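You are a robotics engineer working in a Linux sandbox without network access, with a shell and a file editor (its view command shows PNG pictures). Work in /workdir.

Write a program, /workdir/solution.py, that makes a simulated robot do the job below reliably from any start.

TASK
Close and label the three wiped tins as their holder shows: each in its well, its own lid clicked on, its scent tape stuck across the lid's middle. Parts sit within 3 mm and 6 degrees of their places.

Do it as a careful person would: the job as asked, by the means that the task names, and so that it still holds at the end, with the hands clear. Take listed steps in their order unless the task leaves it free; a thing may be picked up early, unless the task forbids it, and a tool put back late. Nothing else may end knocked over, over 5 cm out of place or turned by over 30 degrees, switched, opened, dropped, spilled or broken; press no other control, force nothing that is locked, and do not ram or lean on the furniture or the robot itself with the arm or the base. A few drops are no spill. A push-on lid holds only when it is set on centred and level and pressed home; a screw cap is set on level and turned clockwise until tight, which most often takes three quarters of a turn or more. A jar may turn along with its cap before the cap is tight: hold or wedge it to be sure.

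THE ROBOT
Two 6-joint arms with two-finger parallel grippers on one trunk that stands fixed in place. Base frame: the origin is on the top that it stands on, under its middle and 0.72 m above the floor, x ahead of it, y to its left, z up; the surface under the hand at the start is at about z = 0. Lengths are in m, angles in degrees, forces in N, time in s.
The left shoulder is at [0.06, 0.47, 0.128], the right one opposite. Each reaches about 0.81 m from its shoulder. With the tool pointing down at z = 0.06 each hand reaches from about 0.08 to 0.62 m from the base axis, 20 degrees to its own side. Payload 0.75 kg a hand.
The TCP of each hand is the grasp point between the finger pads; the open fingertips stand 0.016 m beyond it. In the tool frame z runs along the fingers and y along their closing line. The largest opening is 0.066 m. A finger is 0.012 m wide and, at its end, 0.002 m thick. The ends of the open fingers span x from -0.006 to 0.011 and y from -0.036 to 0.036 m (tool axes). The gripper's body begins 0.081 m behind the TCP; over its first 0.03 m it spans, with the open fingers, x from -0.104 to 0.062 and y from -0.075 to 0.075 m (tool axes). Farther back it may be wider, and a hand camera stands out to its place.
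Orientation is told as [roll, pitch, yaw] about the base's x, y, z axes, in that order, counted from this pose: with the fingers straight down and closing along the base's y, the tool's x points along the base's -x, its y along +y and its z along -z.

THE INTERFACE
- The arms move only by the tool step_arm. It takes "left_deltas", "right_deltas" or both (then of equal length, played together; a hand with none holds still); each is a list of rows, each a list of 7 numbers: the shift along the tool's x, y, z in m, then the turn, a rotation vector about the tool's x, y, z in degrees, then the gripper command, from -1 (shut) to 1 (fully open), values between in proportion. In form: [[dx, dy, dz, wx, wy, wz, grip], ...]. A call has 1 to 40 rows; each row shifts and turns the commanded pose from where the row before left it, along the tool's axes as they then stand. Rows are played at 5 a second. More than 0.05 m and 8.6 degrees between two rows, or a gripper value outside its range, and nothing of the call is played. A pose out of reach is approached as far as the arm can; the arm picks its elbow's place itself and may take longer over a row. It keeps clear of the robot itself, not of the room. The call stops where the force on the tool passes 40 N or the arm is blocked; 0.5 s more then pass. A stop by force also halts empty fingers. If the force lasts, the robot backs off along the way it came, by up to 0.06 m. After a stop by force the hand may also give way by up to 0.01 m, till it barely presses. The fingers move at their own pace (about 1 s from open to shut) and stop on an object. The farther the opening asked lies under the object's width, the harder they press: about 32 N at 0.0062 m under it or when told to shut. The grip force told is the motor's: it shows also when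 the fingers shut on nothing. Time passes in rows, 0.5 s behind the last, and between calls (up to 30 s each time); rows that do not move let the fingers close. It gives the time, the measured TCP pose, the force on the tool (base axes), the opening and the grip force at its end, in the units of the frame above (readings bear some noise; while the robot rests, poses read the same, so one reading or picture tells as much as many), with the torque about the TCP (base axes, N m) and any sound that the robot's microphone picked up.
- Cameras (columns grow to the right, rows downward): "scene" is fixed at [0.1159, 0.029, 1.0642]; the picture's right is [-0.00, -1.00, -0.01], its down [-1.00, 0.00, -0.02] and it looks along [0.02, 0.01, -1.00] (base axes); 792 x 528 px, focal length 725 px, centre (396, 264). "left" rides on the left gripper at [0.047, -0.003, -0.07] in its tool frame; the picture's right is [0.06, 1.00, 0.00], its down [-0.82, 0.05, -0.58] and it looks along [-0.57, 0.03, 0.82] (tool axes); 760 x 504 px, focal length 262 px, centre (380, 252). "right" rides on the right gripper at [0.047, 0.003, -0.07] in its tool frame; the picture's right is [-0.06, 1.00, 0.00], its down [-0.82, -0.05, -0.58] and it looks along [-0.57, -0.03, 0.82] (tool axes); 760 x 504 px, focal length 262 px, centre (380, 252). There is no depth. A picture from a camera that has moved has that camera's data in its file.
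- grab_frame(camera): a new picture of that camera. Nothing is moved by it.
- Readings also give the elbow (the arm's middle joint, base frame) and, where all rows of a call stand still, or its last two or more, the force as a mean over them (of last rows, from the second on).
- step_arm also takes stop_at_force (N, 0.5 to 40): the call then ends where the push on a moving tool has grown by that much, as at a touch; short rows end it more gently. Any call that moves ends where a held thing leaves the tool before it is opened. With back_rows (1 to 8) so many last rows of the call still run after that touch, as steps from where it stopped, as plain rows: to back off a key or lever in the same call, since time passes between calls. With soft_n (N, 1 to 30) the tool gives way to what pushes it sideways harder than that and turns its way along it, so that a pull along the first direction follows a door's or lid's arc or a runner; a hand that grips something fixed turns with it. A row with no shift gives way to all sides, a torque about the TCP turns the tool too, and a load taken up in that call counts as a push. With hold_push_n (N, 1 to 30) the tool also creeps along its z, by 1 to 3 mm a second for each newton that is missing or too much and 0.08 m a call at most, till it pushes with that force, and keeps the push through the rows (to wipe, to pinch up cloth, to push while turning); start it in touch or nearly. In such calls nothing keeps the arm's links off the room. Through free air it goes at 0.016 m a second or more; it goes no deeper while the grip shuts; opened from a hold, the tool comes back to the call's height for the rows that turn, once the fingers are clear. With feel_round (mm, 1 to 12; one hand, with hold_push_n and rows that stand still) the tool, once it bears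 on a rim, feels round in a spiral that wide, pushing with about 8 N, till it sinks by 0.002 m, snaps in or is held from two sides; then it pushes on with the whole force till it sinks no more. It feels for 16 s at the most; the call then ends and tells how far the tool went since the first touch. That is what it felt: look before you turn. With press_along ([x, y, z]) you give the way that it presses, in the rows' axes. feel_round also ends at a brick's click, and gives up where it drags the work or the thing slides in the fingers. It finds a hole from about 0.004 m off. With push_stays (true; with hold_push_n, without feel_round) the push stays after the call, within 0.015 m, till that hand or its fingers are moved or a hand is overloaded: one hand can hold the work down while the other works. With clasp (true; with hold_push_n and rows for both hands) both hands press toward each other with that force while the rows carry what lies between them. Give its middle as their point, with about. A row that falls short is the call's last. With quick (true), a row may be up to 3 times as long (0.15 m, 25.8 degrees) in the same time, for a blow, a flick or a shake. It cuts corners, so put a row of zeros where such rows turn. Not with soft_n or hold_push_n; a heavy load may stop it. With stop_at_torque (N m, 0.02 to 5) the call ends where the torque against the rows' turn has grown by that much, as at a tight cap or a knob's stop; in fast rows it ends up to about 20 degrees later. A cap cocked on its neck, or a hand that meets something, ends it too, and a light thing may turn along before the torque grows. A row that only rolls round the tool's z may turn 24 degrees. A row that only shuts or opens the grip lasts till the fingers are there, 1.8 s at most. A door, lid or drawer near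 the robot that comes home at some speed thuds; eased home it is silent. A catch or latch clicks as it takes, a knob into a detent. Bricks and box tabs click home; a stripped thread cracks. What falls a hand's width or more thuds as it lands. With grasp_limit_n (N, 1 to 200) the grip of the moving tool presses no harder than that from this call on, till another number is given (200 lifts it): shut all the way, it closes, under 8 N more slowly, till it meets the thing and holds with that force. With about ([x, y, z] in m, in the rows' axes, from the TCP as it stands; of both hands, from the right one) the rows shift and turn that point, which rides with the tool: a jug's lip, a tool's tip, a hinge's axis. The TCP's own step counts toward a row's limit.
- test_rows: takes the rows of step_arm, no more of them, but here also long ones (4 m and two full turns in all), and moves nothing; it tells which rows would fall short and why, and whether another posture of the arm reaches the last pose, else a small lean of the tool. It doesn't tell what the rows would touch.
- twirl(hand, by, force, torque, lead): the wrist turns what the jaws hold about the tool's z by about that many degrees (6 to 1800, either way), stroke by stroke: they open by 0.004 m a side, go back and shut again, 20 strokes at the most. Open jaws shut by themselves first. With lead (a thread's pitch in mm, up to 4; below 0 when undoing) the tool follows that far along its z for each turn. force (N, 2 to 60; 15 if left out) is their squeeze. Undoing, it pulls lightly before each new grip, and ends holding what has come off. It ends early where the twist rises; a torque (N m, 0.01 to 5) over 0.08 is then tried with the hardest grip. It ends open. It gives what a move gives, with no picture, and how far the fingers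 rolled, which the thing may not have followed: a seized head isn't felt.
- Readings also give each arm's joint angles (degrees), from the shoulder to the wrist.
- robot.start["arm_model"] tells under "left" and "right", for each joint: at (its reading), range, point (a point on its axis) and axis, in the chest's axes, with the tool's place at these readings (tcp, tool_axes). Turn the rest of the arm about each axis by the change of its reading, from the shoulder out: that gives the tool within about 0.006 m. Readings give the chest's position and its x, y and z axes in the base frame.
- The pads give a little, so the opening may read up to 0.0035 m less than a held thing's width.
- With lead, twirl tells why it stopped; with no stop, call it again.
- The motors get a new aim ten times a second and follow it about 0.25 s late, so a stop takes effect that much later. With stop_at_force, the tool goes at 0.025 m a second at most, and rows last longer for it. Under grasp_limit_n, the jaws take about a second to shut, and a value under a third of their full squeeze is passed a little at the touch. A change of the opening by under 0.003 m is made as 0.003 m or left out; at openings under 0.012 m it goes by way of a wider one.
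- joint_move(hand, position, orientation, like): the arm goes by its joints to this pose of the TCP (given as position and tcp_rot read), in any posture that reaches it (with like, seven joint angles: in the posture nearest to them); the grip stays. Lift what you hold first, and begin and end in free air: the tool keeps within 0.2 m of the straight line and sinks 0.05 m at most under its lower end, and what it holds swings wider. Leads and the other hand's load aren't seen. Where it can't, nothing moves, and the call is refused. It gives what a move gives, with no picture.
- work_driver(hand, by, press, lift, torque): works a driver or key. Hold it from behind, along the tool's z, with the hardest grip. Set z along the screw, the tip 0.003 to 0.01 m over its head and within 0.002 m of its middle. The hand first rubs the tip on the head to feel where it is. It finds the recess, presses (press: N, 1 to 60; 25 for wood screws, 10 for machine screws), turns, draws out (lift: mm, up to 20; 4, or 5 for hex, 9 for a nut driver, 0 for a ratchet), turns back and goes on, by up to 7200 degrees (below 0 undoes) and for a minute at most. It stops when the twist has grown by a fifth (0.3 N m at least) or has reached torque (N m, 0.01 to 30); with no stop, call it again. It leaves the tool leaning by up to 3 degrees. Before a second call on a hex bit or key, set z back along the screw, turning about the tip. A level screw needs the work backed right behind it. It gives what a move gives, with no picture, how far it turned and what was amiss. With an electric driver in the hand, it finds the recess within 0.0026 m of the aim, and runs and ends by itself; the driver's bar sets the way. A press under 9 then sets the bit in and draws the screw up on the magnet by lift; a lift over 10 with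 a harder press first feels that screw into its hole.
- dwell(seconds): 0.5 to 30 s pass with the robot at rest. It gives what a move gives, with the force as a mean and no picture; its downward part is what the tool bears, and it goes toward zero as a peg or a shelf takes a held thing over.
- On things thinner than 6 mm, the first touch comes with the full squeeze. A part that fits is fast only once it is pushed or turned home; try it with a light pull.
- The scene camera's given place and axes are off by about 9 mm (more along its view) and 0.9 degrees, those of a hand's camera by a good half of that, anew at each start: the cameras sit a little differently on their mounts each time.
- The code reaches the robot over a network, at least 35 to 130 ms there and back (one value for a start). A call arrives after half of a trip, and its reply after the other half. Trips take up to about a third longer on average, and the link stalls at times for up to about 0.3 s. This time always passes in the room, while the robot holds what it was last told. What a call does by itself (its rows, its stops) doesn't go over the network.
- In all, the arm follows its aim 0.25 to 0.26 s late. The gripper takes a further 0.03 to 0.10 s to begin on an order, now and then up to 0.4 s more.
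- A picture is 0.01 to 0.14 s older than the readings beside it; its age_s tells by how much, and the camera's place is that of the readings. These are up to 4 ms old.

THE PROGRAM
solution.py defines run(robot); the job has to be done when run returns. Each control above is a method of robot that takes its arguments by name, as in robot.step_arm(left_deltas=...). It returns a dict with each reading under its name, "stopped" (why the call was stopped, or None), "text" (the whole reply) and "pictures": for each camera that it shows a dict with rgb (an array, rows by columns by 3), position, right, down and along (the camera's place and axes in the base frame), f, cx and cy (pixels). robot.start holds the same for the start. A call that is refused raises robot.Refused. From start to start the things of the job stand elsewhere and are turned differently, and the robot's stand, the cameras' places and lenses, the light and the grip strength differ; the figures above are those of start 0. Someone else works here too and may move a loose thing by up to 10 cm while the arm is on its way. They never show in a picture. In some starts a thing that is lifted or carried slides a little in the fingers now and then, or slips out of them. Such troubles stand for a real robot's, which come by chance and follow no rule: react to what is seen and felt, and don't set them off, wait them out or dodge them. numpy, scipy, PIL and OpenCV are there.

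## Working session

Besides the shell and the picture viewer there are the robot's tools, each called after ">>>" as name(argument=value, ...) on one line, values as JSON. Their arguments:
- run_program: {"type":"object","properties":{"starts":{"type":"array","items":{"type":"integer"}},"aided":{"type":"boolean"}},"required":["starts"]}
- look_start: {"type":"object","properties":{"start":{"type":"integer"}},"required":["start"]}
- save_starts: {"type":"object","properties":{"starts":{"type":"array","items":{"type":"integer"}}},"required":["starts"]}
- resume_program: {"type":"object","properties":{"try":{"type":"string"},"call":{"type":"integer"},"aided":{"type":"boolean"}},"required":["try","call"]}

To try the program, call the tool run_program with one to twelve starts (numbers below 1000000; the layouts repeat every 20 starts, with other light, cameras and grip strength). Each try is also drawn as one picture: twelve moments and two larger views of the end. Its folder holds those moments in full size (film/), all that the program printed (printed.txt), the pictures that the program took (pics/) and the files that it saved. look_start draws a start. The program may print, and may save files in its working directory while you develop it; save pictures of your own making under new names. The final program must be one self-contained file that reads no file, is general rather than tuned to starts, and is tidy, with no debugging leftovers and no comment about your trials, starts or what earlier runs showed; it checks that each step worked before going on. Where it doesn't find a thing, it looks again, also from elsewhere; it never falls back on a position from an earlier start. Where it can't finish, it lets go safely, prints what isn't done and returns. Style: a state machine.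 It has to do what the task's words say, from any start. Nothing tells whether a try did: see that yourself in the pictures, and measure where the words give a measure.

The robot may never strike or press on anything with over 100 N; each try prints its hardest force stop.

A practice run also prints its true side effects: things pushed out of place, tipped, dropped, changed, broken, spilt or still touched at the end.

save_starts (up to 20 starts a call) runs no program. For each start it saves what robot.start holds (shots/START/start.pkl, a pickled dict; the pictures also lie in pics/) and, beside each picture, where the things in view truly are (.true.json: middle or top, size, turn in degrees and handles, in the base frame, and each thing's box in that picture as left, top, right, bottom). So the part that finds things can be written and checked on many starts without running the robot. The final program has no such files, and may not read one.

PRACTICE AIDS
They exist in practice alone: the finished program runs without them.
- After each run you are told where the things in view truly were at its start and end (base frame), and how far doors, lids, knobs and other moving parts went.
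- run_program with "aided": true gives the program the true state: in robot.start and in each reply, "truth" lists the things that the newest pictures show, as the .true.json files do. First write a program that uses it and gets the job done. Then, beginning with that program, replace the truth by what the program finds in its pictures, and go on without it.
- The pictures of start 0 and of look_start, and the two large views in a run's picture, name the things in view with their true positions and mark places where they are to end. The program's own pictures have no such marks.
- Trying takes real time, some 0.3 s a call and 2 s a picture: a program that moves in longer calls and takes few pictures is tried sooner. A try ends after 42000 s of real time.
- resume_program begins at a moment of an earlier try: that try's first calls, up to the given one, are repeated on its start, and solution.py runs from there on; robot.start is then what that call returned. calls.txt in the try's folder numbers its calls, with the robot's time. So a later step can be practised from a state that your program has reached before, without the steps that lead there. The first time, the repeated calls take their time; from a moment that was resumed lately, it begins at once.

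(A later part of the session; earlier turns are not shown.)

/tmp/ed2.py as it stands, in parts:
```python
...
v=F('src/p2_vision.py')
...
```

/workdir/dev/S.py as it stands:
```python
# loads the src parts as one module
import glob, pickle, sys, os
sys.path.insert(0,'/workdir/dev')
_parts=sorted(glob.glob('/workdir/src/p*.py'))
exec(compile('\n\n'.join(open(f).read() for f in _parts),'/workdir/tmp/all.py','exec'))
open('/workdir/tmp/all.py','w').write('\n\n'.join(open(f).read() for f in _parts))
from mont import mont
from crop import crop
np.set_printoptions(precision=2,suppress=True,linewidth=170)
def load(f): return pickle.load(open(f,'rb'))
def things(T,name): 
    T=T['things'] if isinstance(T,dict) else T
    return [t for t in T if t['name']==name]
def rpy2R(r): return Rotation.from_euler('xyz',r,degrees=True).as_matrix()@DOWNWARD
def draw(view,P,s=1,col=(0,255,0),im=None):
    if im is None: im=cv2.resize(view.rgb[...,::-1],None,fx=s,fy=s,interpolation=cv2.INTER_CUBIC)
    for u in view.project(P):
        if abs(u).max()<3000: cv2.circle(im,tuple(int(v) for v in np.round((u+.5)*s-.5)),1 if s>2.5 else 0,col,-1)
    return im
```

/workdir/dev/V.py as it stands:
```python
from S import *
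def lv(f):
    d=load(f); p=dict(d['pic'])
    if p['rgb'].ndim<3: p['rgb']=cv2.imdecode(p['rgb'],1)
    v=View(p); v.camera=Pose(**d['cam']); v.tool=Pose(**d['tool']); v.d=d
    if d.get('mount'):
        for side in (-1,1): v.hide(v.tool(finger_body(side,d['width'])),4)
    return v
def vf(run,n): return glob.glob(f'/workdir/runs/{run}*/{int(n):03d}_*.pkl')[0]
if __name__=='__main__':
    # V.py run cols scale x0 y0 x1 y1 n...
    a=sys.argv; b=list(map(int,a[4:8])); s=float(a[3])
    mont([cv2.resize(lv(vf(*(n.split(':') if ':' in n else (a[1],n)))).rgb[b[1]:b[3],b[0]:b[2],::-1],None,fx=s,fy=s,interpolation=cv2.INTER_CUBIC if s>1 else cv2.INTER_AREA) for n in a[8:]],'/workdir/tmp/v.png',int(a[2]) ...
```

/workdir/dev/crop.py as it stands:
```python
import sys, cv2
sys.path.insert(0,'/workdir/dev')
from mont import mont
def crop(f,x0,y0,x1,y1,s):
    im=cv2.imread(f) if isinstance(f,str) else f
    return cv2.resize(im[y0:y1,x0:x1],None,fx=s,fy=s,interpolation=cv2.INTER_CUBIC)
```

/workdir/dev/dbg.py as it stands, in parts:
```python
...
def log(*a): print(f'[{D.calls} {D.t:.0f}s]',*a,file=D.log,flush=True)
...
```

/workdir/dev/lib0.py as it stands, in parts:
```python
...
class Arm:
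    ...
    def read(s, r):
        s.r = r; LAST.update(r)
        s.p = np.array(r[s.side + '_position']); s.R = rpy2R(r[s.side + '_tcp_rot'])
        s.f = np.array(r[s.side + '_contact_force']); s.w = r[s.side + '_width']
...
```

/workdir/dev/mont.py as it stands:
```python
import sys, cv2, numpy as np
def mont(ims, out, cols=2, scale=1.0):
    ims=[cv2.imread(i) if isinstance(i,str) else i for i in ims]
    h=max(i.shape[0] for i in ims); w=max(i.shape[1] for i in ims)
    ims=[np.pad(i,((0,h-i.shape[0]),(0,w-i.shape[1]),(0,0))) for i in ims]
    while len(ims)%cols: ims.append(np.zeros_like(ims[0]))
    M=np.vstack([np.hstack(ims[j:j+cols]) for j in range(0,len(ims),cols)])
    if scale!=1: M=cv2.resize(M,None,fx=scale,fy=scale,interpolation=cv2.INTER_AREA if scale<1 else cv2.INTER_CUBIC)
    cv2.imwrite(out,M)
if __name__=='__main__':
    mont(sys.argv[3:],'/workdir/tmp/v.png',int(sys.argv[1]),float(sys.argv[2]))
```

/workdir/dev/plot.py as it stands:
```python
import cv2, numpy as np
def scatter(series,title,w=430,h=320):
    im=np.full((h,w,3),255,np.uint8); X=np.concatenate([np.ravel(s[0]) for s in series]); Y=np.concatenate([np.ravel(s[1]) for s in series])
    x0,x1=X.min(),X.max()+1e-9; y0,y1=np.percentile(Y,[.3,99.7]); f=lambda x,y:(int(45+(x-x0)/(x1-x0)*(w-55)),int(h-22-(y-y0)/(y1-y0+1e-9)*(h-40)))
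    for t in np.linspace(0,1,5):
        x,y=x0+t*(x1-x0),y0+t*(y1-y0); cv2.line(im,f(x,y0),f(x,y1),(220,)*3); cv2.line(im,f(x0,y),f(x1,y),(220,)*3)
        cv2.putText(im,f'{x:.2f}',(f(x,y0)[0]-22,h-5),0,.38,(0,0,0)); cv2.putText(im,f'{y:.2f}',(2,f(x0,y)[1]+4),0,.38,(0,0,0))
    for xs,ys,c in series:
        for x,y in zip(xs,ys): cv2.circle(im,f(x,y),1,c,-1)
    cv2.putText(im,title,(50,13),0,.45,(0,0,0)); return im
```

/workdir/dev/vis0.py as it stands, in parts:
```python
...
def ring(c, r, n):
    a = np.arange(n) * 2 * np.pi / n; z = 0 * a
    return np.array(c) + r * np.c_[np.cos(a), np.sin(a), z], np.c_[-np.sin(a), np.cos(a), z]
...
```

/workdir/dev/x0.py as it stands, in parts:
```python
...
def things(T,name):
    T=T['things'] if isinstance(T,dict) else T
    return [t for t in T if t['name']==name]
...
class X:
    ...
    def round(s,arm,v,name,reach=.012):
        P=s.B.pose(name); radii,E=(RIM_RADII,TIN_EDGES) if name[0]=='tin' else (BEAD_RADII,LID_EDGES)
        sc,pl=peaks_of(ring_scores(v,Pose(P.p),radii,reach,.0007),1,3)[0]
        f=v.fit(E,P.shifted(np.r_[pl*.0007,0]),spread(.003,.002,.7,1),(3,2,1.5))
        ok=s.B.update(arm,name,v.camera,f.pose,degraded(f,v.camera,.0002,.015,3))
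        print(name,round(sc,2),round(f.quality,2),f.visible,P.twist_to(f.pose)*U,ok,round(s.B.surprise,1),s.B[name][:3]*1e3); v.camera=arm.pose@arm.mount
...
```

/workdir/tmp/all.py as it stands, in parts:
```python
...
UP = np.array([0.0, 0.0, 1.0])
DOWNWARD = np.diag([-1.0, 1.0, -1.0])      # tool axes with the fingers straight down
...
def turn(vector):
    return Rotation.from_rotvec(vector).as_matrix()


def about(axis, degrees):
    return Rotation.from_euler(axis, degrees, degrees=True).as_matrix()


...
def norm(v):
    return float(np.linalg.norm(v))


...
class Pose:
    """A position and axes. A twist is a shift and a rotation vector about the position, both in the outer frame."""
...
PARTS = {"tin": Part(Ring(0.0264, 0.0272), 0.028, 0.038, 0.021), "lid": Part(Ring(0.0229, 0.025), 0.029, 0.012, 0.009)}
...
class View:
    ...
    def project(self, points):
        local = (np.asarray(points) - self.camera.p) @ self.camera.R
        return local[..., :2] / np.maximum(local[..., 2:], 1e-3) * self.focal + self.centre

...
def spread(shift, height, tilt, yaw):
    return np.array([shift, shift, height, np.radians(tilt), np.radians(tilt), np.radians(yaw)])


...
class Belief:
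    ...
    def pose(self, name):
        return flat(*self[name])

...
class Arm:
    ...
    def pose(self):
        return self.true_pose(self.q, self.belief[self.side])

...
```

View /workdir/tmp/v.png

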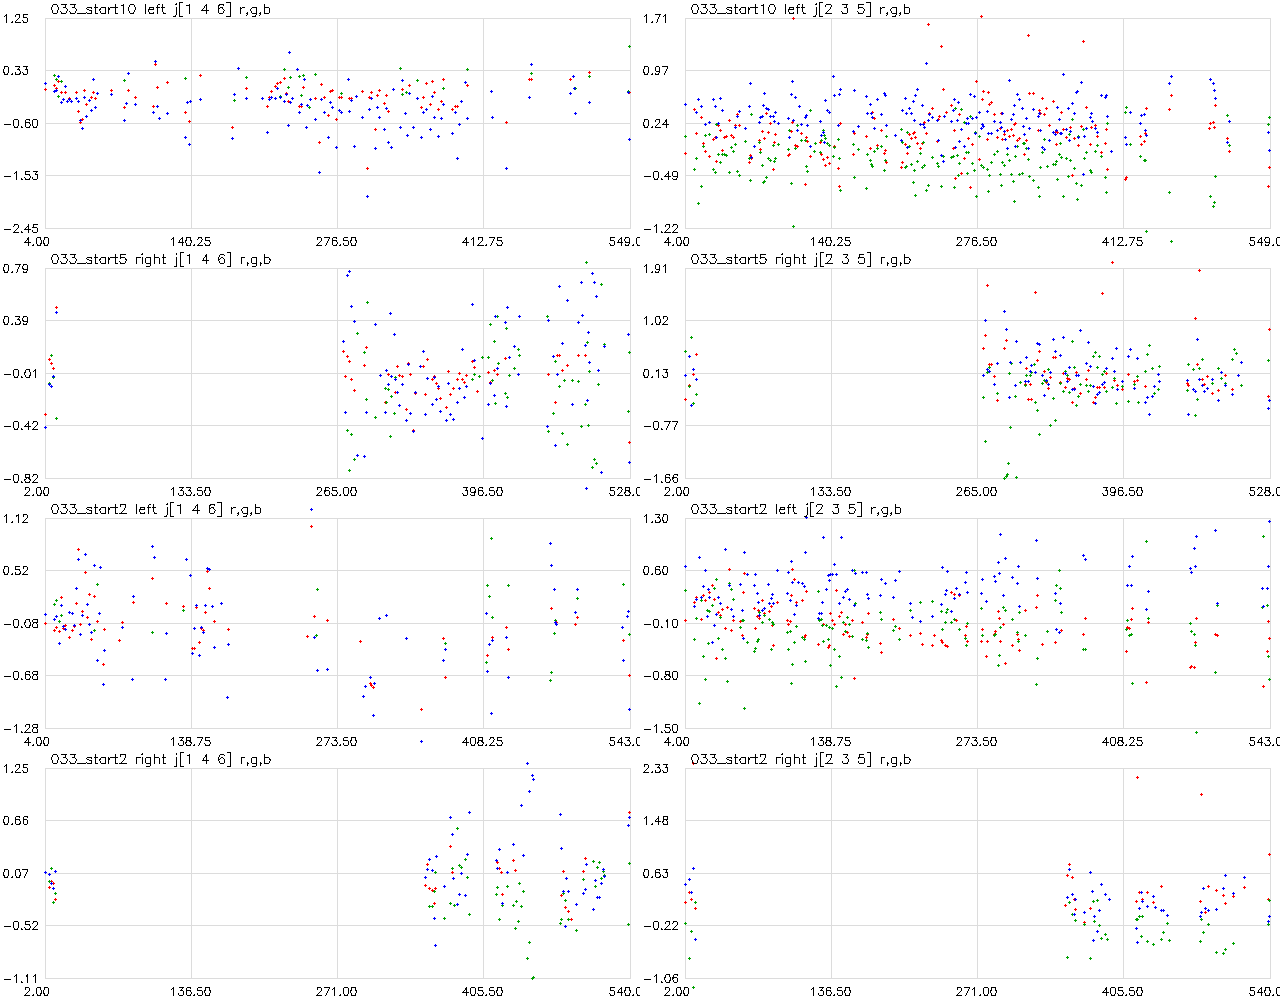

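```bash
cd /workdir/dev && cat > m9.py <<'EOF'
from S import *
from plot import scatter
rows=load('/workdir/tmp/rows.pkl'); ims=[]
for j,x in ((2,2),(4,2),(4,4),(3,4),(5,4),(0,2)):
    S_=[]
    for side,cols in (('left',((0,0,255),(255,0,0))),('right',((0,150,255),(0,160,0)))):
      for sg,col in zip((1,-1),cols):
        R=[r for r in rows if r['side']==side and r['dq'][j]*sg>.5]
        S_.append(([r['q'][x] for r in R],[r['lag'][j] for r in R],col))
    ims.append(scatter(S_,f'lag j{j+1} vs q{x+1}'))
mont(ims,'/workdir/tmp/v.png',3)
EOF
python3 m9.py
```

```text
(no output)
```

View /workdir/tmp/v.png

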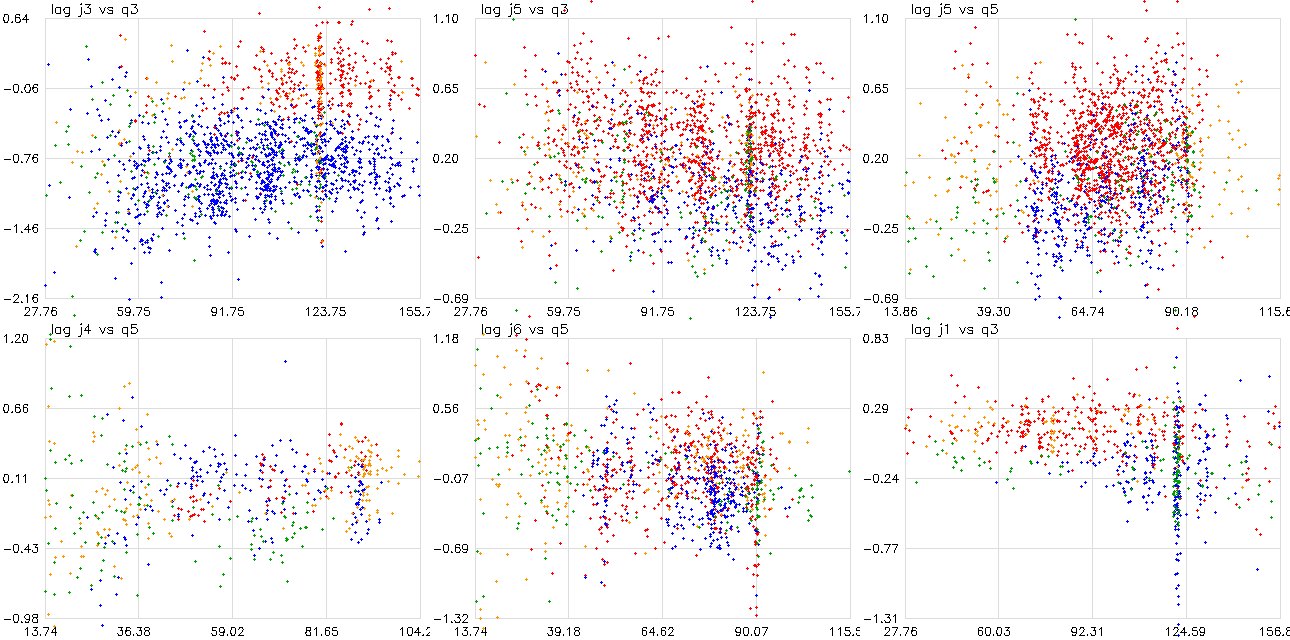

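```bash
cd /workdir/dev && cat > m10.py <<'EOF'
from V import *
import re
for d in sorted(glob.glob('/workdir/runs/033_*')):
    out={}
    for f in sorted(glob.glob(d+'/*_l[ao][yw]*.pkl')+glob.glob(d+'/*_inspect.pkl')):
        if 'state' in f or 'sight' in f: continue
        v=lv(f); n=v.d['name'][1]; b=v.d['belief']['lid',n][:3]
        fit=v.fit(PARTS['lid'].ring,Pose(b),spread(.002,.0002,.3,1),(4,3,2))
        T=things(v.d['truth'],'push lid'); T=min(T,key=lambda t:norm((np.array(t['centre'])-b)[:2])) if T else None
        out.setdefault(n,[]).append('%s%+.1f,%+.1f(%.0f)'%(f.split('_')[-1][0:2],*(fit.pose.p-b)[:2]*1e3,fit.quality*10)+('[%d,%d]'%tuple(np.round(np.array(T['centre'][:2])*1e3)%10) if T else ''))
    for n in out: print(d[-7:],n,*out[n][-8:])
EOF
python3 m10.py | cut -c1-210; python3 V.py 033_start7 3 1.6 250 30 520 230 83 84 86 87 88 89
```

```text
_start0 0 la+0.0,+0.2(6)[4,3] la-0.1,-0.0(6)[4,3] lo+0.1,-0.2(6)[4,3] lo+0.0,+0.3(6)[4,3] lo+0.1,+0.1(7)[4,3] lo+0.1,+0.1(6)[4,3] lo+0.2,-0.2(6)[4,3] in+0.3,+0.3(7)[5,4]
_start0 1 la-0.2,+0.4(6)[7,3] la-0.3,+0.3(5)[7,3] lo-0.2,+0.3(7)[7,3] lo-0.2,+0.3(7)[7,3] lo-0.1,+0.5(7)[7,3] lo-0.2,+0.3(7)[7,3] lo-0.2,+0.3(7)[7,3] in+0.1,+0.2(8)[7,3]
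_start0 2 la-0.1,-0.1(6)[9,3] la-0.1,+0.1(6)[9,3] lo+0.0,+0.1(7)[9,3] lo+0.1,+0.1(7)[9,3] lo+0.0,+0.1(7)[9,3] lo+0.0,+0.1(7)[9,3] lo+0.0,+0.1(7)[9,3] in+0.5,+0.1(8)[0,3]
start10 0 la+0.5,+0.1(5)[5,6] la+0.3,+0.2(4)[5,6] lo+0.3,-0.6(3)[5,6] lo+0.4,-0.8(5)[5,6] lo+0.5,-0.4(5)[5,6] lo+0.2,-0.5(6)[5,6] lo+0.8,-0.3(6)[5,6] in-0.3,-0.8(6)[4,5]
start10 2 la-0.0,-0.6(5)[5,6] la-0.1,-0.5(4)[5,6] lo-0.2,+0.8(4)[5,6] lo-0.1,+0.6(4)[5,6] lo-0.0,+0.2(5)[5,6] lo+0.0,+0.7(5)[5,6] lo-0.0,+0.3(5)[5,6] in+0.1,-0.1(6)[5,6]
start18 0 la-0.4,+0.4(4)[2,4] la-0.3,+0.2(5)[2,4] lo-0.3,+0.3(5)[2,4] lo-0.1,+0.3(5)[2,4] lo-0.2,+0.2(6)[2,4] lo-0.1,+0.0(6)[2,4] lo-0.1,+0.0(6)[2,4] in-1.2,-0.9(7)[1,2]
start18 1 la-0.5,-0.8(3)[0,3] la-0.5,-1.0(3)[0,3] lo-0.4,-1.1(3)[0,3] lo-0.0,+0.6(4)[0,3] lo-0.1,+0.3(4)[0,3] lo-0.3,+0.4(4)[0,3] lo+0.1,+0.1(4)[0,3] in-1.0,-0.6(4)[9,2]
start18 2 la-0.4,-0.6(3)[8,3] la-0.5,-0.4(3)[8,3] lo+0.3,-0.7(5)[8,3] lo+0.5,+0.1(5)[8,3] lo+0.3,-0.5(5)[8,3] lo+0.4,-0.4(5)[8,3] lo+0.6,-0.0(6)[9,3] in-0.1,+0.0(6)[8,3]
start19 0 la+0.3,-0.1(5)[2,6] la+0.2,-0.3(6)[2,6] lo+0.2,-0.3(6)[2,6] lo+0.1,-0.0(6)[2,6] lo+0.2,+0.1(6)[2,6] lo+0.1,-0.0(6)[2,6] lo+0.1,-0.1(6)[2,6] in-0.8,-0.8(7)[1,5]
start19 1 la-0.1,+0.1(5)[6,5] la-0.1,+0.2(6)[6,5] lo-0.1,+0.0(6)[6,5] lo-0.1,+0.1(6)[6,5] lo-0.1,+0.1(5)[6,5] lo+0.1,+0.2(6)[6,5] lo+0.1,+0.3(6)[6,5] in-0.5,+0.2(8)[5,5]
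start19 2 la-0.3,+0.4(5)[0,5] la-0.4,+0.5(6)[0,5] lo+0.1,+0.1(6)[0,5] lo+0.1,+0.2(6)[0,5] lo+0.2,+0.1(7)[0,5] lo+0.0,+0.1(6)[0,5] lo-0.1,+0.0(6)[0,5] in-1.5,+1.0(7)[9,6]
_start2 0 la-0.2,-0.3(5)[1,8] la-0.2,-0.1(6)[1,8] lo-0.1,-0.2(6)[1,8] lo-0.2,+0.1(6)[1,8] lo-0.1,-0.0(6)[1,8] lo-0.0,-0.1(5)[1,8] lo-0.1,-0.2(5)[1,8] in+0.1,+1.1(8)[1,0]
_start2 1 la-0.1,+0.2(7)[1,9] la-0.1,+0.1(7)[1,9] lo-0.1,+0.2(6)[1,9] lo-0.1,+0.6(6)[1,9] lo-0.0,+0.5(7)[1,9] lo-0.0,+0.2(6)[1,9] lo+0.1,-0.2(6)[2,8] in+0.7,+1.2(8)[2,0]
_start2 2 la+0.0,-0.2(5)[2,8] la-0.2,+0.2(6)[2,8] lo+0.3,+0.1(6)[2,8] lo+0.0,+0.2(6)[2,8] lo+0.1,+0.1(6)[2,8] lo-0.0,+0.2(7)[2,8] lo-0.2,+0.2(7)[2,8] in-0.1,-0.1(7)[2,8]
_start3 0 la-0.4,+0.0(5)[1,5] la-0.4,+0.0(5)[1,5] lo+0.2,+0.4(6)[1,5] lo-0.0,+0.6(6)[1,5] lo-0.1,+0.2(5)[1,5] lo+0.0,+0.5(5)[1,5] lo+0.5,-0.5(6)[2,5] in-0.1,+0.2(6)[1,5]
_start3 1 la-0.2,+0.1(6)[8,5] la-0.2,+0.0(6)[8,5] lo-0.2,-0.1(5)[8,5] lo+0.1,+0.4(6)[8,5] lo-0.0,+0.1(6)[8,5] lo-0.1,-0.0(5)[8,5] lo-0.0,+0.3(6)[8,5] in-0.5,-0.3(6)[7,5]
_start3 2 la-0.3,-0.2(5)[4,5] la-0.3,+0.0(6)[4,5] lo+0.0,-0.1(6)[4,5] lo-0.2,-0.2(6)[4,5] lo-0.2,-0.1(6)[4,5] lo-0.1,-0.2(6)[4,5] lo-0.3,-0.1(6)[4,5] in-1.2,+0.5(8)[3,5]
_start4 0 la-0.3,+0.2(5)[4,4] la-0.2,+0.1(5)[4,4] lo-0.3,+1.0(5)[4,4] lo-0.3,+0.8(5)[4,4] lo-0.3,+0.9(5)[4,4] lo-0.1,+0.5(6)[4,4] lo-0.1,+0.4(7)[4,4] in+0.0,+0.6(6)[4,5]
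_start4 1 la-0.3,+0.2(6)[8,4] la-0.3,+0.1(6)[8,4] lo-0.3,+0.0(6)[8,4] lo-0.2,+0.7(5)[8,4] lo-0.2,+0.4(6)[8,4] lo-0.2,+0.3(6)[8,4] lo-0.1,+0.4(6)[8,4] in-0.2,+0.1(6)[7,4]
_start4 2 la-0.1,-0.1(6)[1,4] la-0.0,-0.1(6)[1,4] lo-0.1,-0.2(5)[1,4] lo-0.1,-0.2(6)[1,4] lo-0.0,-0.1(6)[1,4] lo+0.1,+0.1(7)[1,4] lo+0.8,+0.2(6)[1,4] in-0.5,-0.0(8)[0,4]
_start5 0 la+0.3,+0.0(8)[7,6] la-0.4,+0.4(6)[7,6]
_start5 1 la-0.2,+0.6(5)[3,6] la-0.3,+0.2(5)[3,6] lo-0.3,+0.2(4)[3,6] lo-0.2,+0.1(5)[3,6] lo-0.2,+0.1(5)[3,6] lo+0.4,-0.1(5)[3,6] lo+0.6,+0.5(5)[3,6] in-0.2,+0.3(6)[3,7]
_start5 2 la-0.0,+0.0(6)[8,7] la-0.0,+0.0(6)[8,7] lo+0.2,+0.1(6)[8,7] lo+0.2,+0.1(6)[8,7] lo+0.2,-0.0(6)[8,7] lo+0.1,+0.0(6)[8,7] lo-0.0,-0.1(7)[8,6] in+0.8,+0.6(8)[9,7]
_start6 0 la-0.2,-0.0(6)[5,3] la-0.2,-0.1(6)[5,3] lo-0.1,-0.1(6)[5,3] lo+0.0,+0.0(6)[5,3] lo+0.2,+0.1(6)[5,3] lo+0.1,-0.0(6)[5,3] lo+0.1,-0.3(7)[5,3] in-0.2,-0.7(7)[5,3]
_start6 1 la-1.1,+0.5(5)[2,3] la-1.1,+0.5(5)[2,3] lo-1.1,+0.9(6)[2,3] lo-1.1,+0.7(5)[2,3] lo-1.1,+0.7(6)[2,3] lo-1.1,+0.7(6)[2,3] lo-1.1,+0.8(6)[2,3] in-2.1,+0.9(6)[1,4]
_start6 2 lo-0.8,-0.5(6)[0,3] lo-0.9,-0.5(6)[0,3] lo+0.1,+0.5(5)[0,4] lo-0.1,+0.4(5)[0,4] lo+0.2,+0.3(5)[0,4] in+0.3,+0.2(7)[0,4] in+0.4,+0.4(8)[0,4] in+0.2,+0.3(8)[0,4]
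_start7 0 la-0.3,+0.3(5)[5,1] la-0.4,+0.3(5)[5,1] lo-0.5,+1.1(5)[5,1] lo-0.2,+0.3(5)[5,1] lo-0.2,+0.3(6)[5,1] lo-0.2,+0.3(6)[5,1] lo-0.1,+0.5(6)[5,1] in+0.3,+2.0(6)[6,3]
_start7 1 la-0.3,+0.1(4)[5,1] la-0.3,-0.1(4)[5,1] lo-0.0,+0.6(4)[5,1] lo+0.1,+0.6(4)[5,1] lo+0.0,+0.6(4)[5,1] lo+0.0,+0.4(4)[5,1] lo+0.1,+0.6(5)[5,1] in-0.4,+0.3(6)[5,1]
_start7 2 la-0.2,+0.2(4)[5,1] la-0.3,+0.0(5)[5,1] lo-0.5,+0.6(4)[5,1] lo-0.1,+0.3(5)[5,1] lo-0.3,+0.2(4)[5,1] lo+0.3,+0.1(4)[5,1] lo+0.1,-0.2(6)[5,1] in-0.7,+1.4(5)[4,3]
```

View /workdir/tmp/v.png

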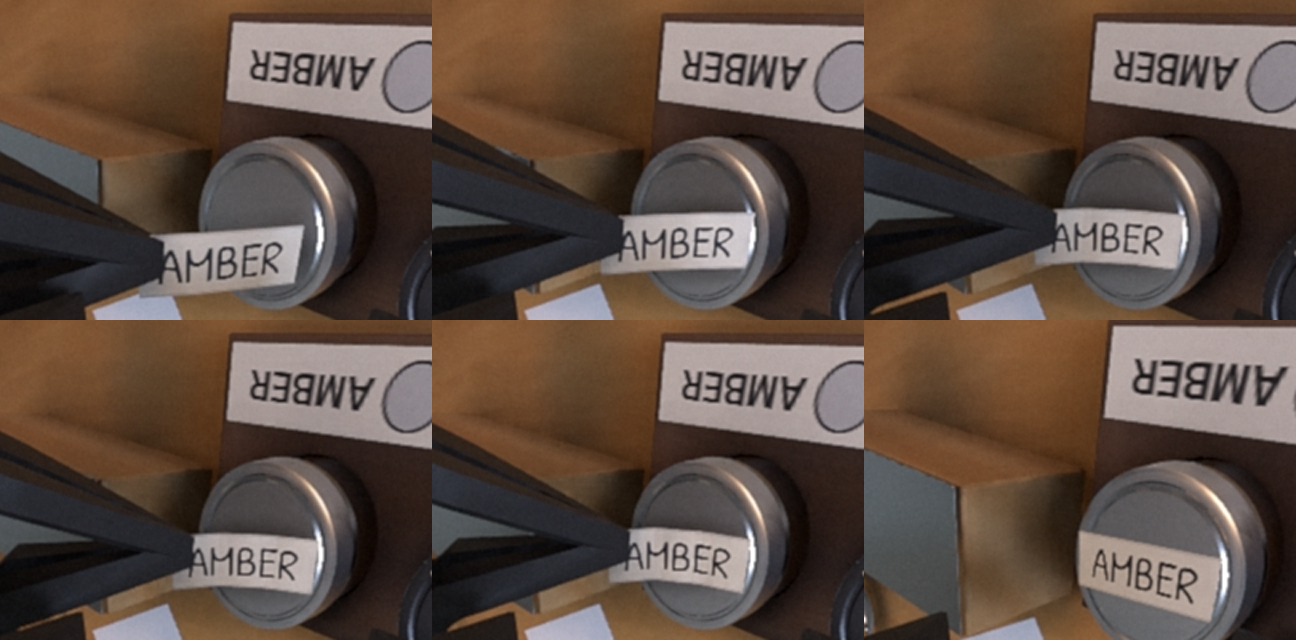

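```bash
cd /workdir/dev && cat > m11.py <<'EOF'
import glob,re,sys,numpy as np
num=lambda s:np.array(list(map(float,re.findall(r'-?\d+\.?\d*',s))))
for d in sorted(sum([glob.glob(f'/workdir/runs/{r}_*') for r in sys.argv[1:]],[])):
    L=open(d+'/log.txt').read().split('\n')
    for i,l in enumerate(L):
        if '== cap' in l and 'held [' in L[i+2] and 'upd' in L[i+3]:
            h=re.findall(r'\[([^\]]*)\]',L[i+2]); t=re.findall(r'\[([^\]]*)\]',L[i+3])
            dl,b,T,z=map(num,h[1:5]); tb,tT=num(t[1]),num(t[2]); e=(b-tb)[:2]-(T-tT)[:2]
            nxt=[x for x in L[i+4:i+40]]; r=[x for x in nxt if "round ('lid'" in x or 'AGAIN' in x][0]; pr=[]
            for x in nxt:
                if '== fetch' in x or '== peel' in x: break
                if ' press 0' in x: pr.append(x)
            print(d[-11:],l[-3:-1],'held d',dl[[0,2,4]],'q',L[i+2].split(' q ')[1][:4],'exy',np.round(e,1),'ez %.1f'%(b[2]-T[2]-6),L[i+2].split()[-2],'| after',r.split('T[')[-1].split('z')[-1][:22],'n',len(pr))
EOF
python3 m11.py 030 033; grep -n "tape ('tape', 2) False" ../runs/033_start5/log.txt
```

```text
/030_start1  0 held d [ 0.9 -2.  -2.1] q 0.81 exy [ 0.1 -0.5] ez -0.4 tilt0 | after [0.039, 0.051] tilt0 y n 3
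/030_start1  1 held d [ 0.4 -0.6  0. ] q 0.80 exy [0.1 0.5] ez 0.9 tilt0 | after [0.039, 0.051] tilt0 y n 3
/030_start1  2 held d [ 0.3 -0.4 -0.6] q 0.81 exy [-0.1  0.5] ez 1.0 tilt0 | after [0.039, 0.051] tilt0 y n 4
030_start11  0 held d [ 0.  -0.6 -0.5] q 0.77 exy [ 0.5 -0.7] ez 0.2 tilt0 | after [0.039, 0.051] tilt0 y n 4
030_start11  1 held d [ 0.  -0.5 -0.8] q 0.82 exy [-1.  -0.1] ez 1.5 tilt0 | after [0.039, 0.051] tilt0 y n 5
030_start11  2 held d [-0.3  0.2 -1.4] q 0.86 exy [-1.5 -0.5] ez 0.4 tilt0 | after [0.039, 0.051] tilt0 y n 4
030_start17  0 held d [ 0.7 -1.4 -2.2] q 0.83 exy [0.5 0. ] ez -0.4 tilt0 | after [0.039, 0.051] tilt0 y n 4
030_start17  1 held d [ 0.1 -0.9 -0.3] q 0.92 exy [-0.4 -0. ] ez 1.0 tilt1 | after [0.039, 0.051] tilt0 y n 4
030_start17  2 held d [ 0.5 -0.9 -0.3] q 0.90 exy [-0.4  0.1] ez 2.1 tilt1 | after [0.039, 0.051] tilt0 y n 4
030_start18  0 held d [-0.3 -0.3 -2.1] q 0.78 exy [-1.6  0.2] ez 1.7 tilt0 | after [0.037, 0.057] tilt6 y n 14
030_start18  1 held d [ 0.2  0.4 -1.4] q 0.70 exy [-0.1 -0.3] ez 0.4 tilt0 | after [0.039, 0.051] tilt0 y n 5
030_start18  2 held d [-0.2 -1.5 -1.2] q 0.70 exy [-0.3 -0.6] ez 0.4 tilt0 | after [0.039, 0.051] tilt0 y n 5
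030_start19  0 held d [ 0.3 -1.6  0. ] q 0.94 exy [-1.  -0.6] ez -2.3 tilt0 | after [0.039, 0.051] tilt0 y n 4
030_start19  1 held d [ 0.1 -0.5 -0. ] q 0.92 exy [-0.7 -0.3] ez 1.1 tilt0 | after [0.039, 0.051] tilt0 y n 5
/030_start3  0 held d [-0.3 -0.1 -1.3] q 0.88 exy [-0.2  0.1] ez -0.5 tilt0 | after [0.039, 0.051] tilt0 y n 3
/030_start3  1 held d [ 0.3 -0.5  0.9] q 0.91 exy [0.4 0. ] ez 1.5 tilt0 | after [0.039, 0.051] tilt0 y n 5
/033_start0  0 held d [ 0.2 -0.  -1. ] q 0.92 exy [-1.  -0.4] ez 1.0 tilt0 | after [0.039, 0.051] tilt0 y n 3
/033_start0  1 held d [ 0.4 -1.1 -0.6] q 0.95 exy [-0.7  0.7] ez 2.2 tilt0 | after [0.039, 0.051] tilt0 y n 5
/033_start0  2 held d [ 0.5 -0.1 -0.4] q 0.90 exy [-0.7 -0.7] ez 2.2 tilt1 | after [0.039, 0.051] tilt0 y n 4
033_start10  0 held d [-0.1 -1.1 -1.7] q 0.77 exy [-0.3  0.1] ez 1.5 tilt0 | after [0.039, 0.051] tilt0 y n 4
033_start10  1 held d [ 1.1  1.6 -0. ] q 0.70 exy [-0.1  0. ] ez 2.2 tilt1 | after [206 266s] AGAIN the l n 0
033_start10  2 held d [ 0.4 -0.9 -0.5] q 0.72 exy [ 0.8 -0.1] ez 1.7 tilt1 | after [0.039, 0.051] tilt0 y n 4
033_start18  0 held d [-0.1 -0.  -1.9] q 0.79 exy [ 0.  -0.2] ez 1.0 tilt0 | after [0.039, 0.051] tilt0 y n 4
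033_start18  1 held d [ 0.1 -0.3 -1.1] q 0.69 exy [-0.8 -0.4] ez 1.8 tilt0 | after [0.037, 0.059] tilt7 y n 0
033_start18  1 held d [ 1.9 -1.7 -2.2] q 0.64 exy [-1.  -1.6] ez 1.0 tilt7 | after [0.039, 0.051] tilt0 y n 4
033_start18  2 held d [-0.  -2.  -1.7] q 0.72 exy [-1.5 -0.8] ez 0.4 tilt1 | after [0.039, 0.051] tilt0 y n 5
033_start19  0 held d [ 1.  -2.2 -0.9] q 0.90 exy [-1.  -0.7] ez 0.3 tilt0 | after [0.039, 0.051] tilt0 y n 4
033_start19  1 held d [ 0.3 -0.6 -0.4] q 0.97 exy [-1.3  0. ] ez 1.2 tilt0 | after [0.039, 0.051] tilt0 y n 5
033_start19  2 held d [ 0.  -0.3 -0.4] q 0.92 exy [-1.6  0.6] ez 1.8 tilt8 | after [0.039, 0.051] tilt0 y n 7
/033_start2  0 held d [ 0.2 -0.  -1.3] q 0.86 exy [-0.5  0.2] ez 0.2 tilt0 | after [0.035, 0.064] tilt13  n 26
/033_start2  1 held d [ 0.1 -0.3 -0.4] q 0.94 exy [1.1 0.5] ez 1.3 tilt0 | after [0.039, 0.051] tilt0 y n 4
/033_start2  2 held d [ 0.5  0.  -0.8] q 0.91 exy [0.3 0.1] ez 0.3 tilt4 | after [0.039, 0.051] tilt0 y n 5
/033_start3  0 held d [ 1.  -2.8 -1.7] q 0.81 exy [0.5 0.5] ez 0.4 tilt0 | after [0.039, 0.051] tilt0 y n 4
/033_start3  1 held d [ 0.6 -0.7  0.2] q 0.84 exy [0.2 0.1] ez 1.1 tilt0 | after [0.039, 0.051] tilt0 y n 6
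/033_start3  2 held d [ 0.7 -0.8  0. ] q 0.82 exy [-0.2  0.2] ez 1.0 tilt4 | after [0.039, 0.051] tilt0 y n 5
/033_start4  0 held d [ 0.4 -2.  -2.4] q 0.83 exy [0.2 1.1] ez -0.5 tilt0 | after [0.039, 0.051] tilt0 y n 4
/033_start4  1 held d [ 0.2 -0.7  0.1] q 0.91 exy [ 0.2 -0.1] ez 1.8 tilt0 | after [0.039, 0.051] tilt0 y n 3
/033_start4  2 held d [ 0.3 -0.3 -0.4] q 0.89 exy [0.4 1.1] ez 1.4 tilt4 | after [0.039, 0.051] tilt0 y n 4
/033_start5  0 held d [ 1.3 -2.3 -1.3] q 0.89 exy [-0.5  0.3] ez 0.2 tilt0 | after [0.039, 0.051] tilt0 y n 3
/033_start5  1 held d [ 0.3 -0.6 -0.5] q 0.87 exy [-0.7  0.4] ez 0.9 tilt0 | after [0.039, 0.051] tilt0 y n 3
/033_start5  2 held d [ 0.6 -0.6 -1. ] q 0.80 exy [0.  0.6] ez 0.7 tilt0 | after [0.039, 0.051] tilt0 y n 3
/033_start6  0 held d [ 0.6 -0.6 -1.3] q 0.93 exy [-0.6  0.6] ez 0.8 tilt0 | after [0.036, 0.06] tilt9 ya n 7
/033_start6  1 held d [ 0.4 -0.5 -0.4] q 0.93 exy [-0.7  0.3] ez 1.4 tilt0 | after [0.039, 0.051] tilt0 y n 4
/033_start6  2 held d [ 0.6 -0.3 -0.2] q 0.89 exy [0.5 0.4] ez 1.7 tilt0 | after [0.039, 0.051] tilt0 y n 5
/033_start7  0 held d [ 0.4 -0.7 -0.9] q 0.85 exy [-0.4  0.3] ez 2.1 tilt0 | after [0.039, 0.051] tilt0 y n 3
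/033_start7  1 held d [-0.3 -0.6 -1. ] q 0.83 exy [-0.5  0.5] ez 1.2 tilt0 | after [0.039, 0.051] tilt0 y n 4
/033_start7  2 held d [ 0.2 -0.8 -0.5] q 0.87 exy [-1.1 -0.4] ez 1.9 tilt0 | after [0.039, 0.051] tilt0 y n 7
322:[456 578s]   tape ('tape', 2) False q 0.49 [0.17, 0.06, 0.26]
```

```bash
cd /workdir/dev && cat > m12.py <<'EOF'
from S import *
import re
for d in sorted(sum([glob.glob(f'/workdir/runs/{r}_*') for r in sys.argv[1:]],[])):
    M=[m for m in load(d+'/moves.pkl') if m[2]=='cap']; L=open(d+'/log.txt').read().split('\n')
    for i in range(0,len(M)-5,6):
        g=M[i:i+6]; a=np.degrees(g[1][6][0]); R=about('z',-a); c=g[-1][0]
        after=[l for l in L if l.startswith('[') and l[1].isdigit() and int(l[1:].split()[0])>=c and ("round ('lid'" in l or 'AGAIN' in l)][0]
        print(d[-7:],c,'el%3d'%np.degrees(g[1][6][2]),*['%+.1f %+.1f %+.1f |'%tuple((m[8][:3]@R)*1e3) for m in (g[1],g[2],g[3],g[4],g[5])],'rot',np.round(np.degrees(g[5][8][3:]@R),1),after.split()[-2])
EOF
python3 m12.py 033
```

```text
_start0 156 el121 +0.4 +0.2 -0.2 | +0.5 -0.5 +0.6 | +0.7 +0.8 +1.7 | +0.0 -0.3 -0.0 | -0.2 +0.1 -1.6 | rot [ 0. -0.  0.] tilt0
_start0 201 el107 +0.7 -1.1 +0.5 | +1.2 -0.5 +1.1 | +0.1 +1.1 +0.4 | +0.3 -0.3 -0.5 | +0.5 +0.1 -3.1 | rot [-0.1  0.3  0.1] tilt0
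_start0 250 el 88 +0.6 +0.8 -0.6 | +0.2 +0.2 -0.8 | +0.7 +0.2 -0.6 | +0.2 -0.2 -0.1 | -0.7 -0.5 -4.9 | rot [-0.1  0.3 -0.1] tilt0
start10 158 el 88 +1.2 -0.5 +1.4 | -0.8 -0.4 -0.3 | +0.3 -1.1 +0.1 | -0.0 +0.1 -0.2 | -0.3 -0.3 -3.4 | rot [ 0.  -0.1 -0. ] tilt0
start10 205 el102 +1.0 +0.5 +0.1 | +0.3 +0.1 +0.2 | -1.0 -0.1 -0.1 | +0.2 +0.0 -0.6 | +0.3 +0.5 -6.3 | rot [ 0.2 -0.1  0.1] tin's
start10 411 el110 +0.1 +0.2 +0.2 | -1.6 -0.2 +0.2 | -1.8 -0.3 +0.4 | -0.1 -0.1 -0.3 | -1.3 +0.2 -2.7 | rot [ 0.1  0.3 -0. ] tilt0
start18 145 el132 +0.6 -0.1 -0.3 | +2.4 +0.2 +1.7 | +0.9 -0.2 +0.8 | -0.0 +0.0 +0.1 | +0.0 +0.3 -1.5 | rot [ 0.   0.3 -0.1] tilt0
start18 187 el120 +0.4 +0.0 -0.5 | +0.6 -0.1 +0.0 | +0.6 +0.0 -0.1 | +0.2 +0.2 -0.1 | -0.2 +0.1 -4.6 | rot [-0.   0.5 -0.1] tilt7
start18 219 el119 +0.5 +0.1 -0.4 | +0.0 +1.2 -0.7 | -0.5 +1.7 -3.7 | -0.1 +0.1 -0.1 | +0.1 +0.3 -0.5 | rot [ 0.   0.2 -0.1] tilt0
start18 270 el104 -0.7 -0.4 +0.2 | +0.3 -0.2 +1.5 | +0.4 -0.0 +1.0 | +0.2 +0.3 -0.2 | -0.9 -0.1 -2.2 | rot [0.  0.1 0. ] tilt0
start19 169 el114 +0.5 -0.2 +0.0 | +1.9 -0.6 +0.6 | +1.4 -0.3 -0.4 | +0.4 -0.2 -0.2 | +0.6 +0.0 -1.7 | rot [-0.  -0.1 -0. ] tilt0
start19 218 el 98 +0.5 +0.1 -0.6 | +0.8 -0.9 +0.6 | +0.5 +0.5 -0.8 | +0.2 -0.3 +0.0 | -1.0 +0.2 -4.0 | rot [-0.   0.4 -0.1] tilt0
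start19 264 el 76 +0.0 +0.3 +0.7 | +0.1 +0.7 +1.2 | +0.2 -1.4 +0.5 | -0.0 +0.8 +0.3 | -0.3 +0.1 -2.5 | rot [0.1 0.2 0.2] tilt0
_start2 181 el119 +0.5 +0.3 -1.1 | -0.2 -0.2 -2.2 | -1.0 -0.4 -3.4 | -0.4 -0.0 -0.2 | -1.3 -0.5 -4.7 | rot [0.3 0.6 0.1] tilt13
_start2 274 el103 +0.8 +0.1 +2.5 | +0.9 -0.2 +2.9 | +0.0 -0.2 +1.5 | -0.1 +0.4 -0.1 | -0.0 -0.1 -3.4 | rot [-0.  -0.1  0. ] tilt0
_start2 325 el 81 +0.5 -0.8 +0.7 | +0.1 -0.9 +0.8 | -0.6 -0.5 +2.4 | -1.5 -0.7 -3.8 | -0.5 +0.2 -2.7 | rot [ 0.2 -0.1  0.1] tilt0
_start3 161 el117 +0.5 -0.2 -0.1 | +0.1 -0.5 +0.5 | -0.3 -0.6 +0.8 | +0.1 +0.0 -0.0 | +0.5 -0.2 -1.3 | rot [-0.1  0.1  0. ] tilt0
_start3 214 el101 -0.3 -0.3 +1.8 | +0.7 -0.0 +1.5 | +0.5 +0.1 +2.5 | +0.0 -0.2 -0.0 | +0.3 +0.2 -2.1 | rot [0. 0. 0.] tilt0
_start3 293 el 78 -0.4 +0.2 +0.7 | +0.4 -0.3 +0.8 | -0.7 -0.4 +2.1 | -0.1 +0.0 -0.1 | +1.4 -0.2 -1.2 | rot [-0.1 -0.3  0.1] tilt0
_start4 160 el119 +0.2 +0.7 -0.2 | -0.1 +0.6 +0.0 | +0.1 -0.1 -0.2 | -0.1 +0.3 -0.1 | -0.7 -0.1 -1.4 | rot [-0.   0.2 -0.1] tilt0
_start4 212 el103 +0.4 -0.1 +1.2 | +1.0 -0.0 +1.6 | +0.7 +0.1 +1.0 | +0.2 -0.2 -0.7 | +0.2 +0.1 -3.0 | rot [-0.  -0.1 -0. ] tilt0
_start4 255 el 82 +0.6 -0.1 +1.5 | +0.9 -0.2 +2.1 | +1.0 -0.1 +2.5 | +0.1 +0.3 -0.6 | -0.2 -0.4 -1.9 | rot [ 0.   0.3 -0. ] tilt0
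_start5 157 el132 +0.3 +0.1 +0.4 | +0.6 -0.3 -0.2 | -0.3 +0.0 +0.2 | +0.2 +0.0 +0.0 | -0.0 -0.1 -1.4 | rot [ 0.1  0.1 -0. ] tilt0
_start5 200 el119 +1.6 +0.4 +2.2 | +1.1 -0.6 +1.9 | +0.8 +0.1 +2.1 | -0.6 +0.6 -0.0 | +0.5 +0.4 -2.2 | rot [ 0.1  0.  -0. ] tilt0
_start5 246 el102 +1.2 +0.6 +1.8 | +0.0 -0.8 +1.7 | +0.5 -0.1 +1.6 | +0.0 +0.1 -0.0 | +1.5 +0.1 -1.6 | rot [-0. -0. -0.] tilt0
_start6 153 el126 -0.9 -0.3 +0.2 | -0.9 +0.2 -0.0 | -1.3 -0.9 +0.4 | -0.1 -0.7 -0.0 | -1.2 -0.2 -4.8 | rot [0.  0.2 0.1] tilt9
_start6 205 el112 +0.4 -0.9 -0.2 | +0.2 -0.2 +0.2 | -0.0 +0.1 +0.8 | -0.2 +0.0 -0.5 | +0.9 -0.2 -2.9 | rot [-0.1  0.1  0. ] tilt0
_start6 251 el 95 +0.1 -0.1 +1.0 | +0.4 -0.3 +0.9 | -0.4 -1.0 +0.3 | +0.0 +0.1 -0.3 | -0.2 -0.6 -2.3 | rot [ 0. -0.  0.] tilt0
_start7 154 el120 +0.1 +0.7 +0.9 | +0.8 +0.6 +1.6 | -0.9 +0.2 +1.3 | -0.3 +0.1 -0.1 | -0.1 +0.3 -2.7 | rot [0. 0. 0.] tilt0
_start7 198 el103 +1.1 +0.9 +1.5 | +0.3 +0.7 +1.0 | +0.7 +1.0 +1.2 | +0.0 +0.1 -0.1 | -0.3 +0.4 -2.7 | rot [ 0.1  0.3 -0.1] tilt0
_start7 250 el 82 +1.0 -0.2 +1.3 | +0.8 +0.0 +1.4 | +0.5 -1.6 +1.9 | -0.1 +0.6 +0.1 | +0.0 -0.2 -2.3 | rot [0.  0.1 0. ] tilt0
```

```bash
cd /workdir/dev && cat > m13.py <<'EOF'
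from V import *
ims=[]
for run,num in (('033_start2',0),('033_start6',0),('033_start18',1),('030_start18',0)):
    f=[f for f in sorted(glob.glob(f'/workdir/runs/{run}/0*_press.pkl')) if load(f)['name'][1]==num][0]
    v=lv(f); b=v.d['belief']['tin',num][:3]+UP*.005; a=np.degrees(np.arctan2(b[1]-.47,b[0]-.06)); R=about('z',a)
    fits=[v.fit(PARTS['lid'].ring,Pose(b+d,turn(np.radians(t)*np.array([np.cos(p),np.sin(p),0]))),spread(.003,.002,8,1),(4,4,3,2)) for t in (0,8) for p in np.arange(0,6.2,.785) for d in np.array([(0,0,0),(.002,0,0),(-.002,0,0),(0,.002,0),(0,-.002,0)])]
    F=max(fits,key=lambda f:f.quality); T=min(things(v.d['truth'],'wiped tin'),key=lambda t:norm((np.array(t['centre'])-b)[:2]))
    print(run,f[-13:],'q %.2f'%F.quality,'off',(F.pose.p-b)@R*1e3,'normal leans (radial,lat)',np.degrees(F.pose.R[:,2]@R)[:2],'tin',T['centre'],T['tilt'],'hand yaw rel',round(Pose(R=v.tool.R@DOWNWARD).yaw-a))
    u=v.project(b).astype(int); im=draw(v,F.pose(PARTS['lid'].ring.points[::3]),2); ims.append(im[max(2*u[1]-150,0):][:300,2*u[0]-160:2*u[0]+160])
mont(ims,'/workdir/tmp/v.png',4)
EOF
python3 m13.py; awk '/== press \(.lid., 0\)/{c++} c>=1' ../runs/033_start2/log.txt | head -40 | cut -c1-150
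```

```text
033_start2 043_press.pkl q 0.64 off [2.48 0.76 1.24] normal leans (radial,lat) [-1.48 -3.43] tin [0.229, 0.131, 0.029] 0 hand yaw rel 0
033_start6 033_press.pkl q 0.60 off [2.77 1.32 2.3 ] normal leans (radial,lat) [-3.83 -2.98] tin [0.274, 0.196, 0.029] 0 hand yaw rel 0
033_start18 038_press.pkl q 0.48 off [ 1.68 -1.07  1.57] normal leans (radial,lat) [ -0.98 -10.45] tin [0.28, 0.174, 0.029] 0 hand yaw rel 1
030_start18 033_press.pkl q 0.76 off [4.05 0.18 1.06] normal leans (radial,lat) [ 8.11 -0.23] tin [0.283, 0.254, 0.029] 0 hand yaw rel -1
[185 233s] == press ('lid', 0)
[186 233s] view 43 press
[186 233s]   upd holder True surprise 1.0 [216.8  53.7  22. ] T[217.  52.  11.] z[0.0, 0.022] tilt0 yaw-90.0
[186 233s]   holder True q 0.98 90
[186 233s]   upd ('lid', 0) True surprise 2.1 [231.3 128.9  52.9] T[231. 129.  50.] z[0.035, 0.064] tilt13 yaw-135.0
[186 233s]   round ('lid', 0) True q 0.47 0.50 90 [231.8 128.2  53.1] tilt 0.5 T[231. 129.  50.] z[0.035, 0.064] tilt13 yaw-135.0
[187 235s]   grip left 0 0.0 26.0 [234.2 127.3  80.1]
[190 238s]   press 0.000 [-0.1, -1.0, 9.5] [232.2 128.5  56.2]
[191 239s]   press 0.003 [0.7, -1.4, 12.4] [232.8 127.2  55.7]
[192 240s]   press 0.006 [1.3, -2.8, 22.4] [232.9 126.9  55.5]
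[193 241s]   press 0.009 [-0.1, 0.0, 27.8] [233.1 126.8  55.4]
[194 242s]   press 0.012 [0.9, 2.0, 34.1] [233.2 126.6  55.4]
[199 248s]   press 0.000 [0.5, -0.3, 15.9] [224.1 143.7  58.6]
[200 249s]   press 0.003 [0.8, 1.4, 24.5] [224.1 143.7  58.5]
[205 255s]   press 0.000 [1.6, -2.3, 10.6] [231.9 127.5  55.5]
[206 256s]   press 0.003 [0.9, -1.7, 16.0] [232.5 126.2  55. ]
[207 257s]   press 0.006 [2.0, -3.2, 22.1] [232.6 126.1  54.9]
[208 258s]   press 0.009 [1.0, -0.3, 30.2] [232.8 126.   54.8]
[209 259s]   press 0.012 [0.8, 2.4, 32.8] [232.8 125.9  54.7]
[210 260s]   press 0.015 [-1.0, 1.3, 36.4] [232.9 125.9  54.6]
[216 266s]   press 0.000 [-1.2, 0.6, 3.8] [237.3 116.7  52.8]
[217 268s]   press 0.003 [-1.1, 0.9, 6.9] [237.4 116.6  52.5]
[218 269s]   press 0.006 [0.5, -1.1, 15.1] [238.2 115.1  52.6]
[219 270s]   press 0.009 [2.5, -3.3, 21.8] [238.8 114.3  52.7]
[226 277s]   press 0.000 [1.9, -1.9, 10.8] [231.  128.2  55.5]
[227 278s]   press 0.003 [1.4, -0.9, 18.5] [231.2 127.9  55.4]
[228 279s]   press 0.006 [0.0, 0.9, 25.7] [231.3 127.9  55.3]
[229 280s]   press 0.009 [0.1, 2.1, 29.3] [231.4 127.7  55.2]
[230 281s]   press 0.012 [-0.7, 4.2, 36.1] [231.6 127.7  55.2]
[235 287s]   press 0.000 [1.7, -3.5, 6.2] [245.7 136.6  51.5]
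[236 288s]   press 0.003 [1.5, -2.2, 8.5] [246.2 135.8  51.1]
[237 289s]   press 0.006 [2.7, -2.0, 13.3] [246.8 135.5  49.9]
[238 290s] !! step_arm None ['heard: snap']
[238 290s]   press 0.009 [1.1, -0.2, 17.3] [247.1 135.1  49.6]
[242 296s]   grip left 0.066 0.066 0.1 [249.7 131.8  77.2]
[243 296s] view 44 press
[243 296s]   upd ('lid', 0) True surprise 1.0 [228.7 133.   50.1] T[230. 131.  44.] z[0.038, 0.05] tilt0 yaw-140.0
[243 296s]   round ('lid', 0) True q 0.92 0.92 90 [228.9 133.   51.1] tilt 1.7 T[230. 131.  44.] z[0.038, 0.05] tilt0 yaw-140.0
[243 296s] == fetch ('lid', 1)
[249 301s]   angles (-30, 0)
```

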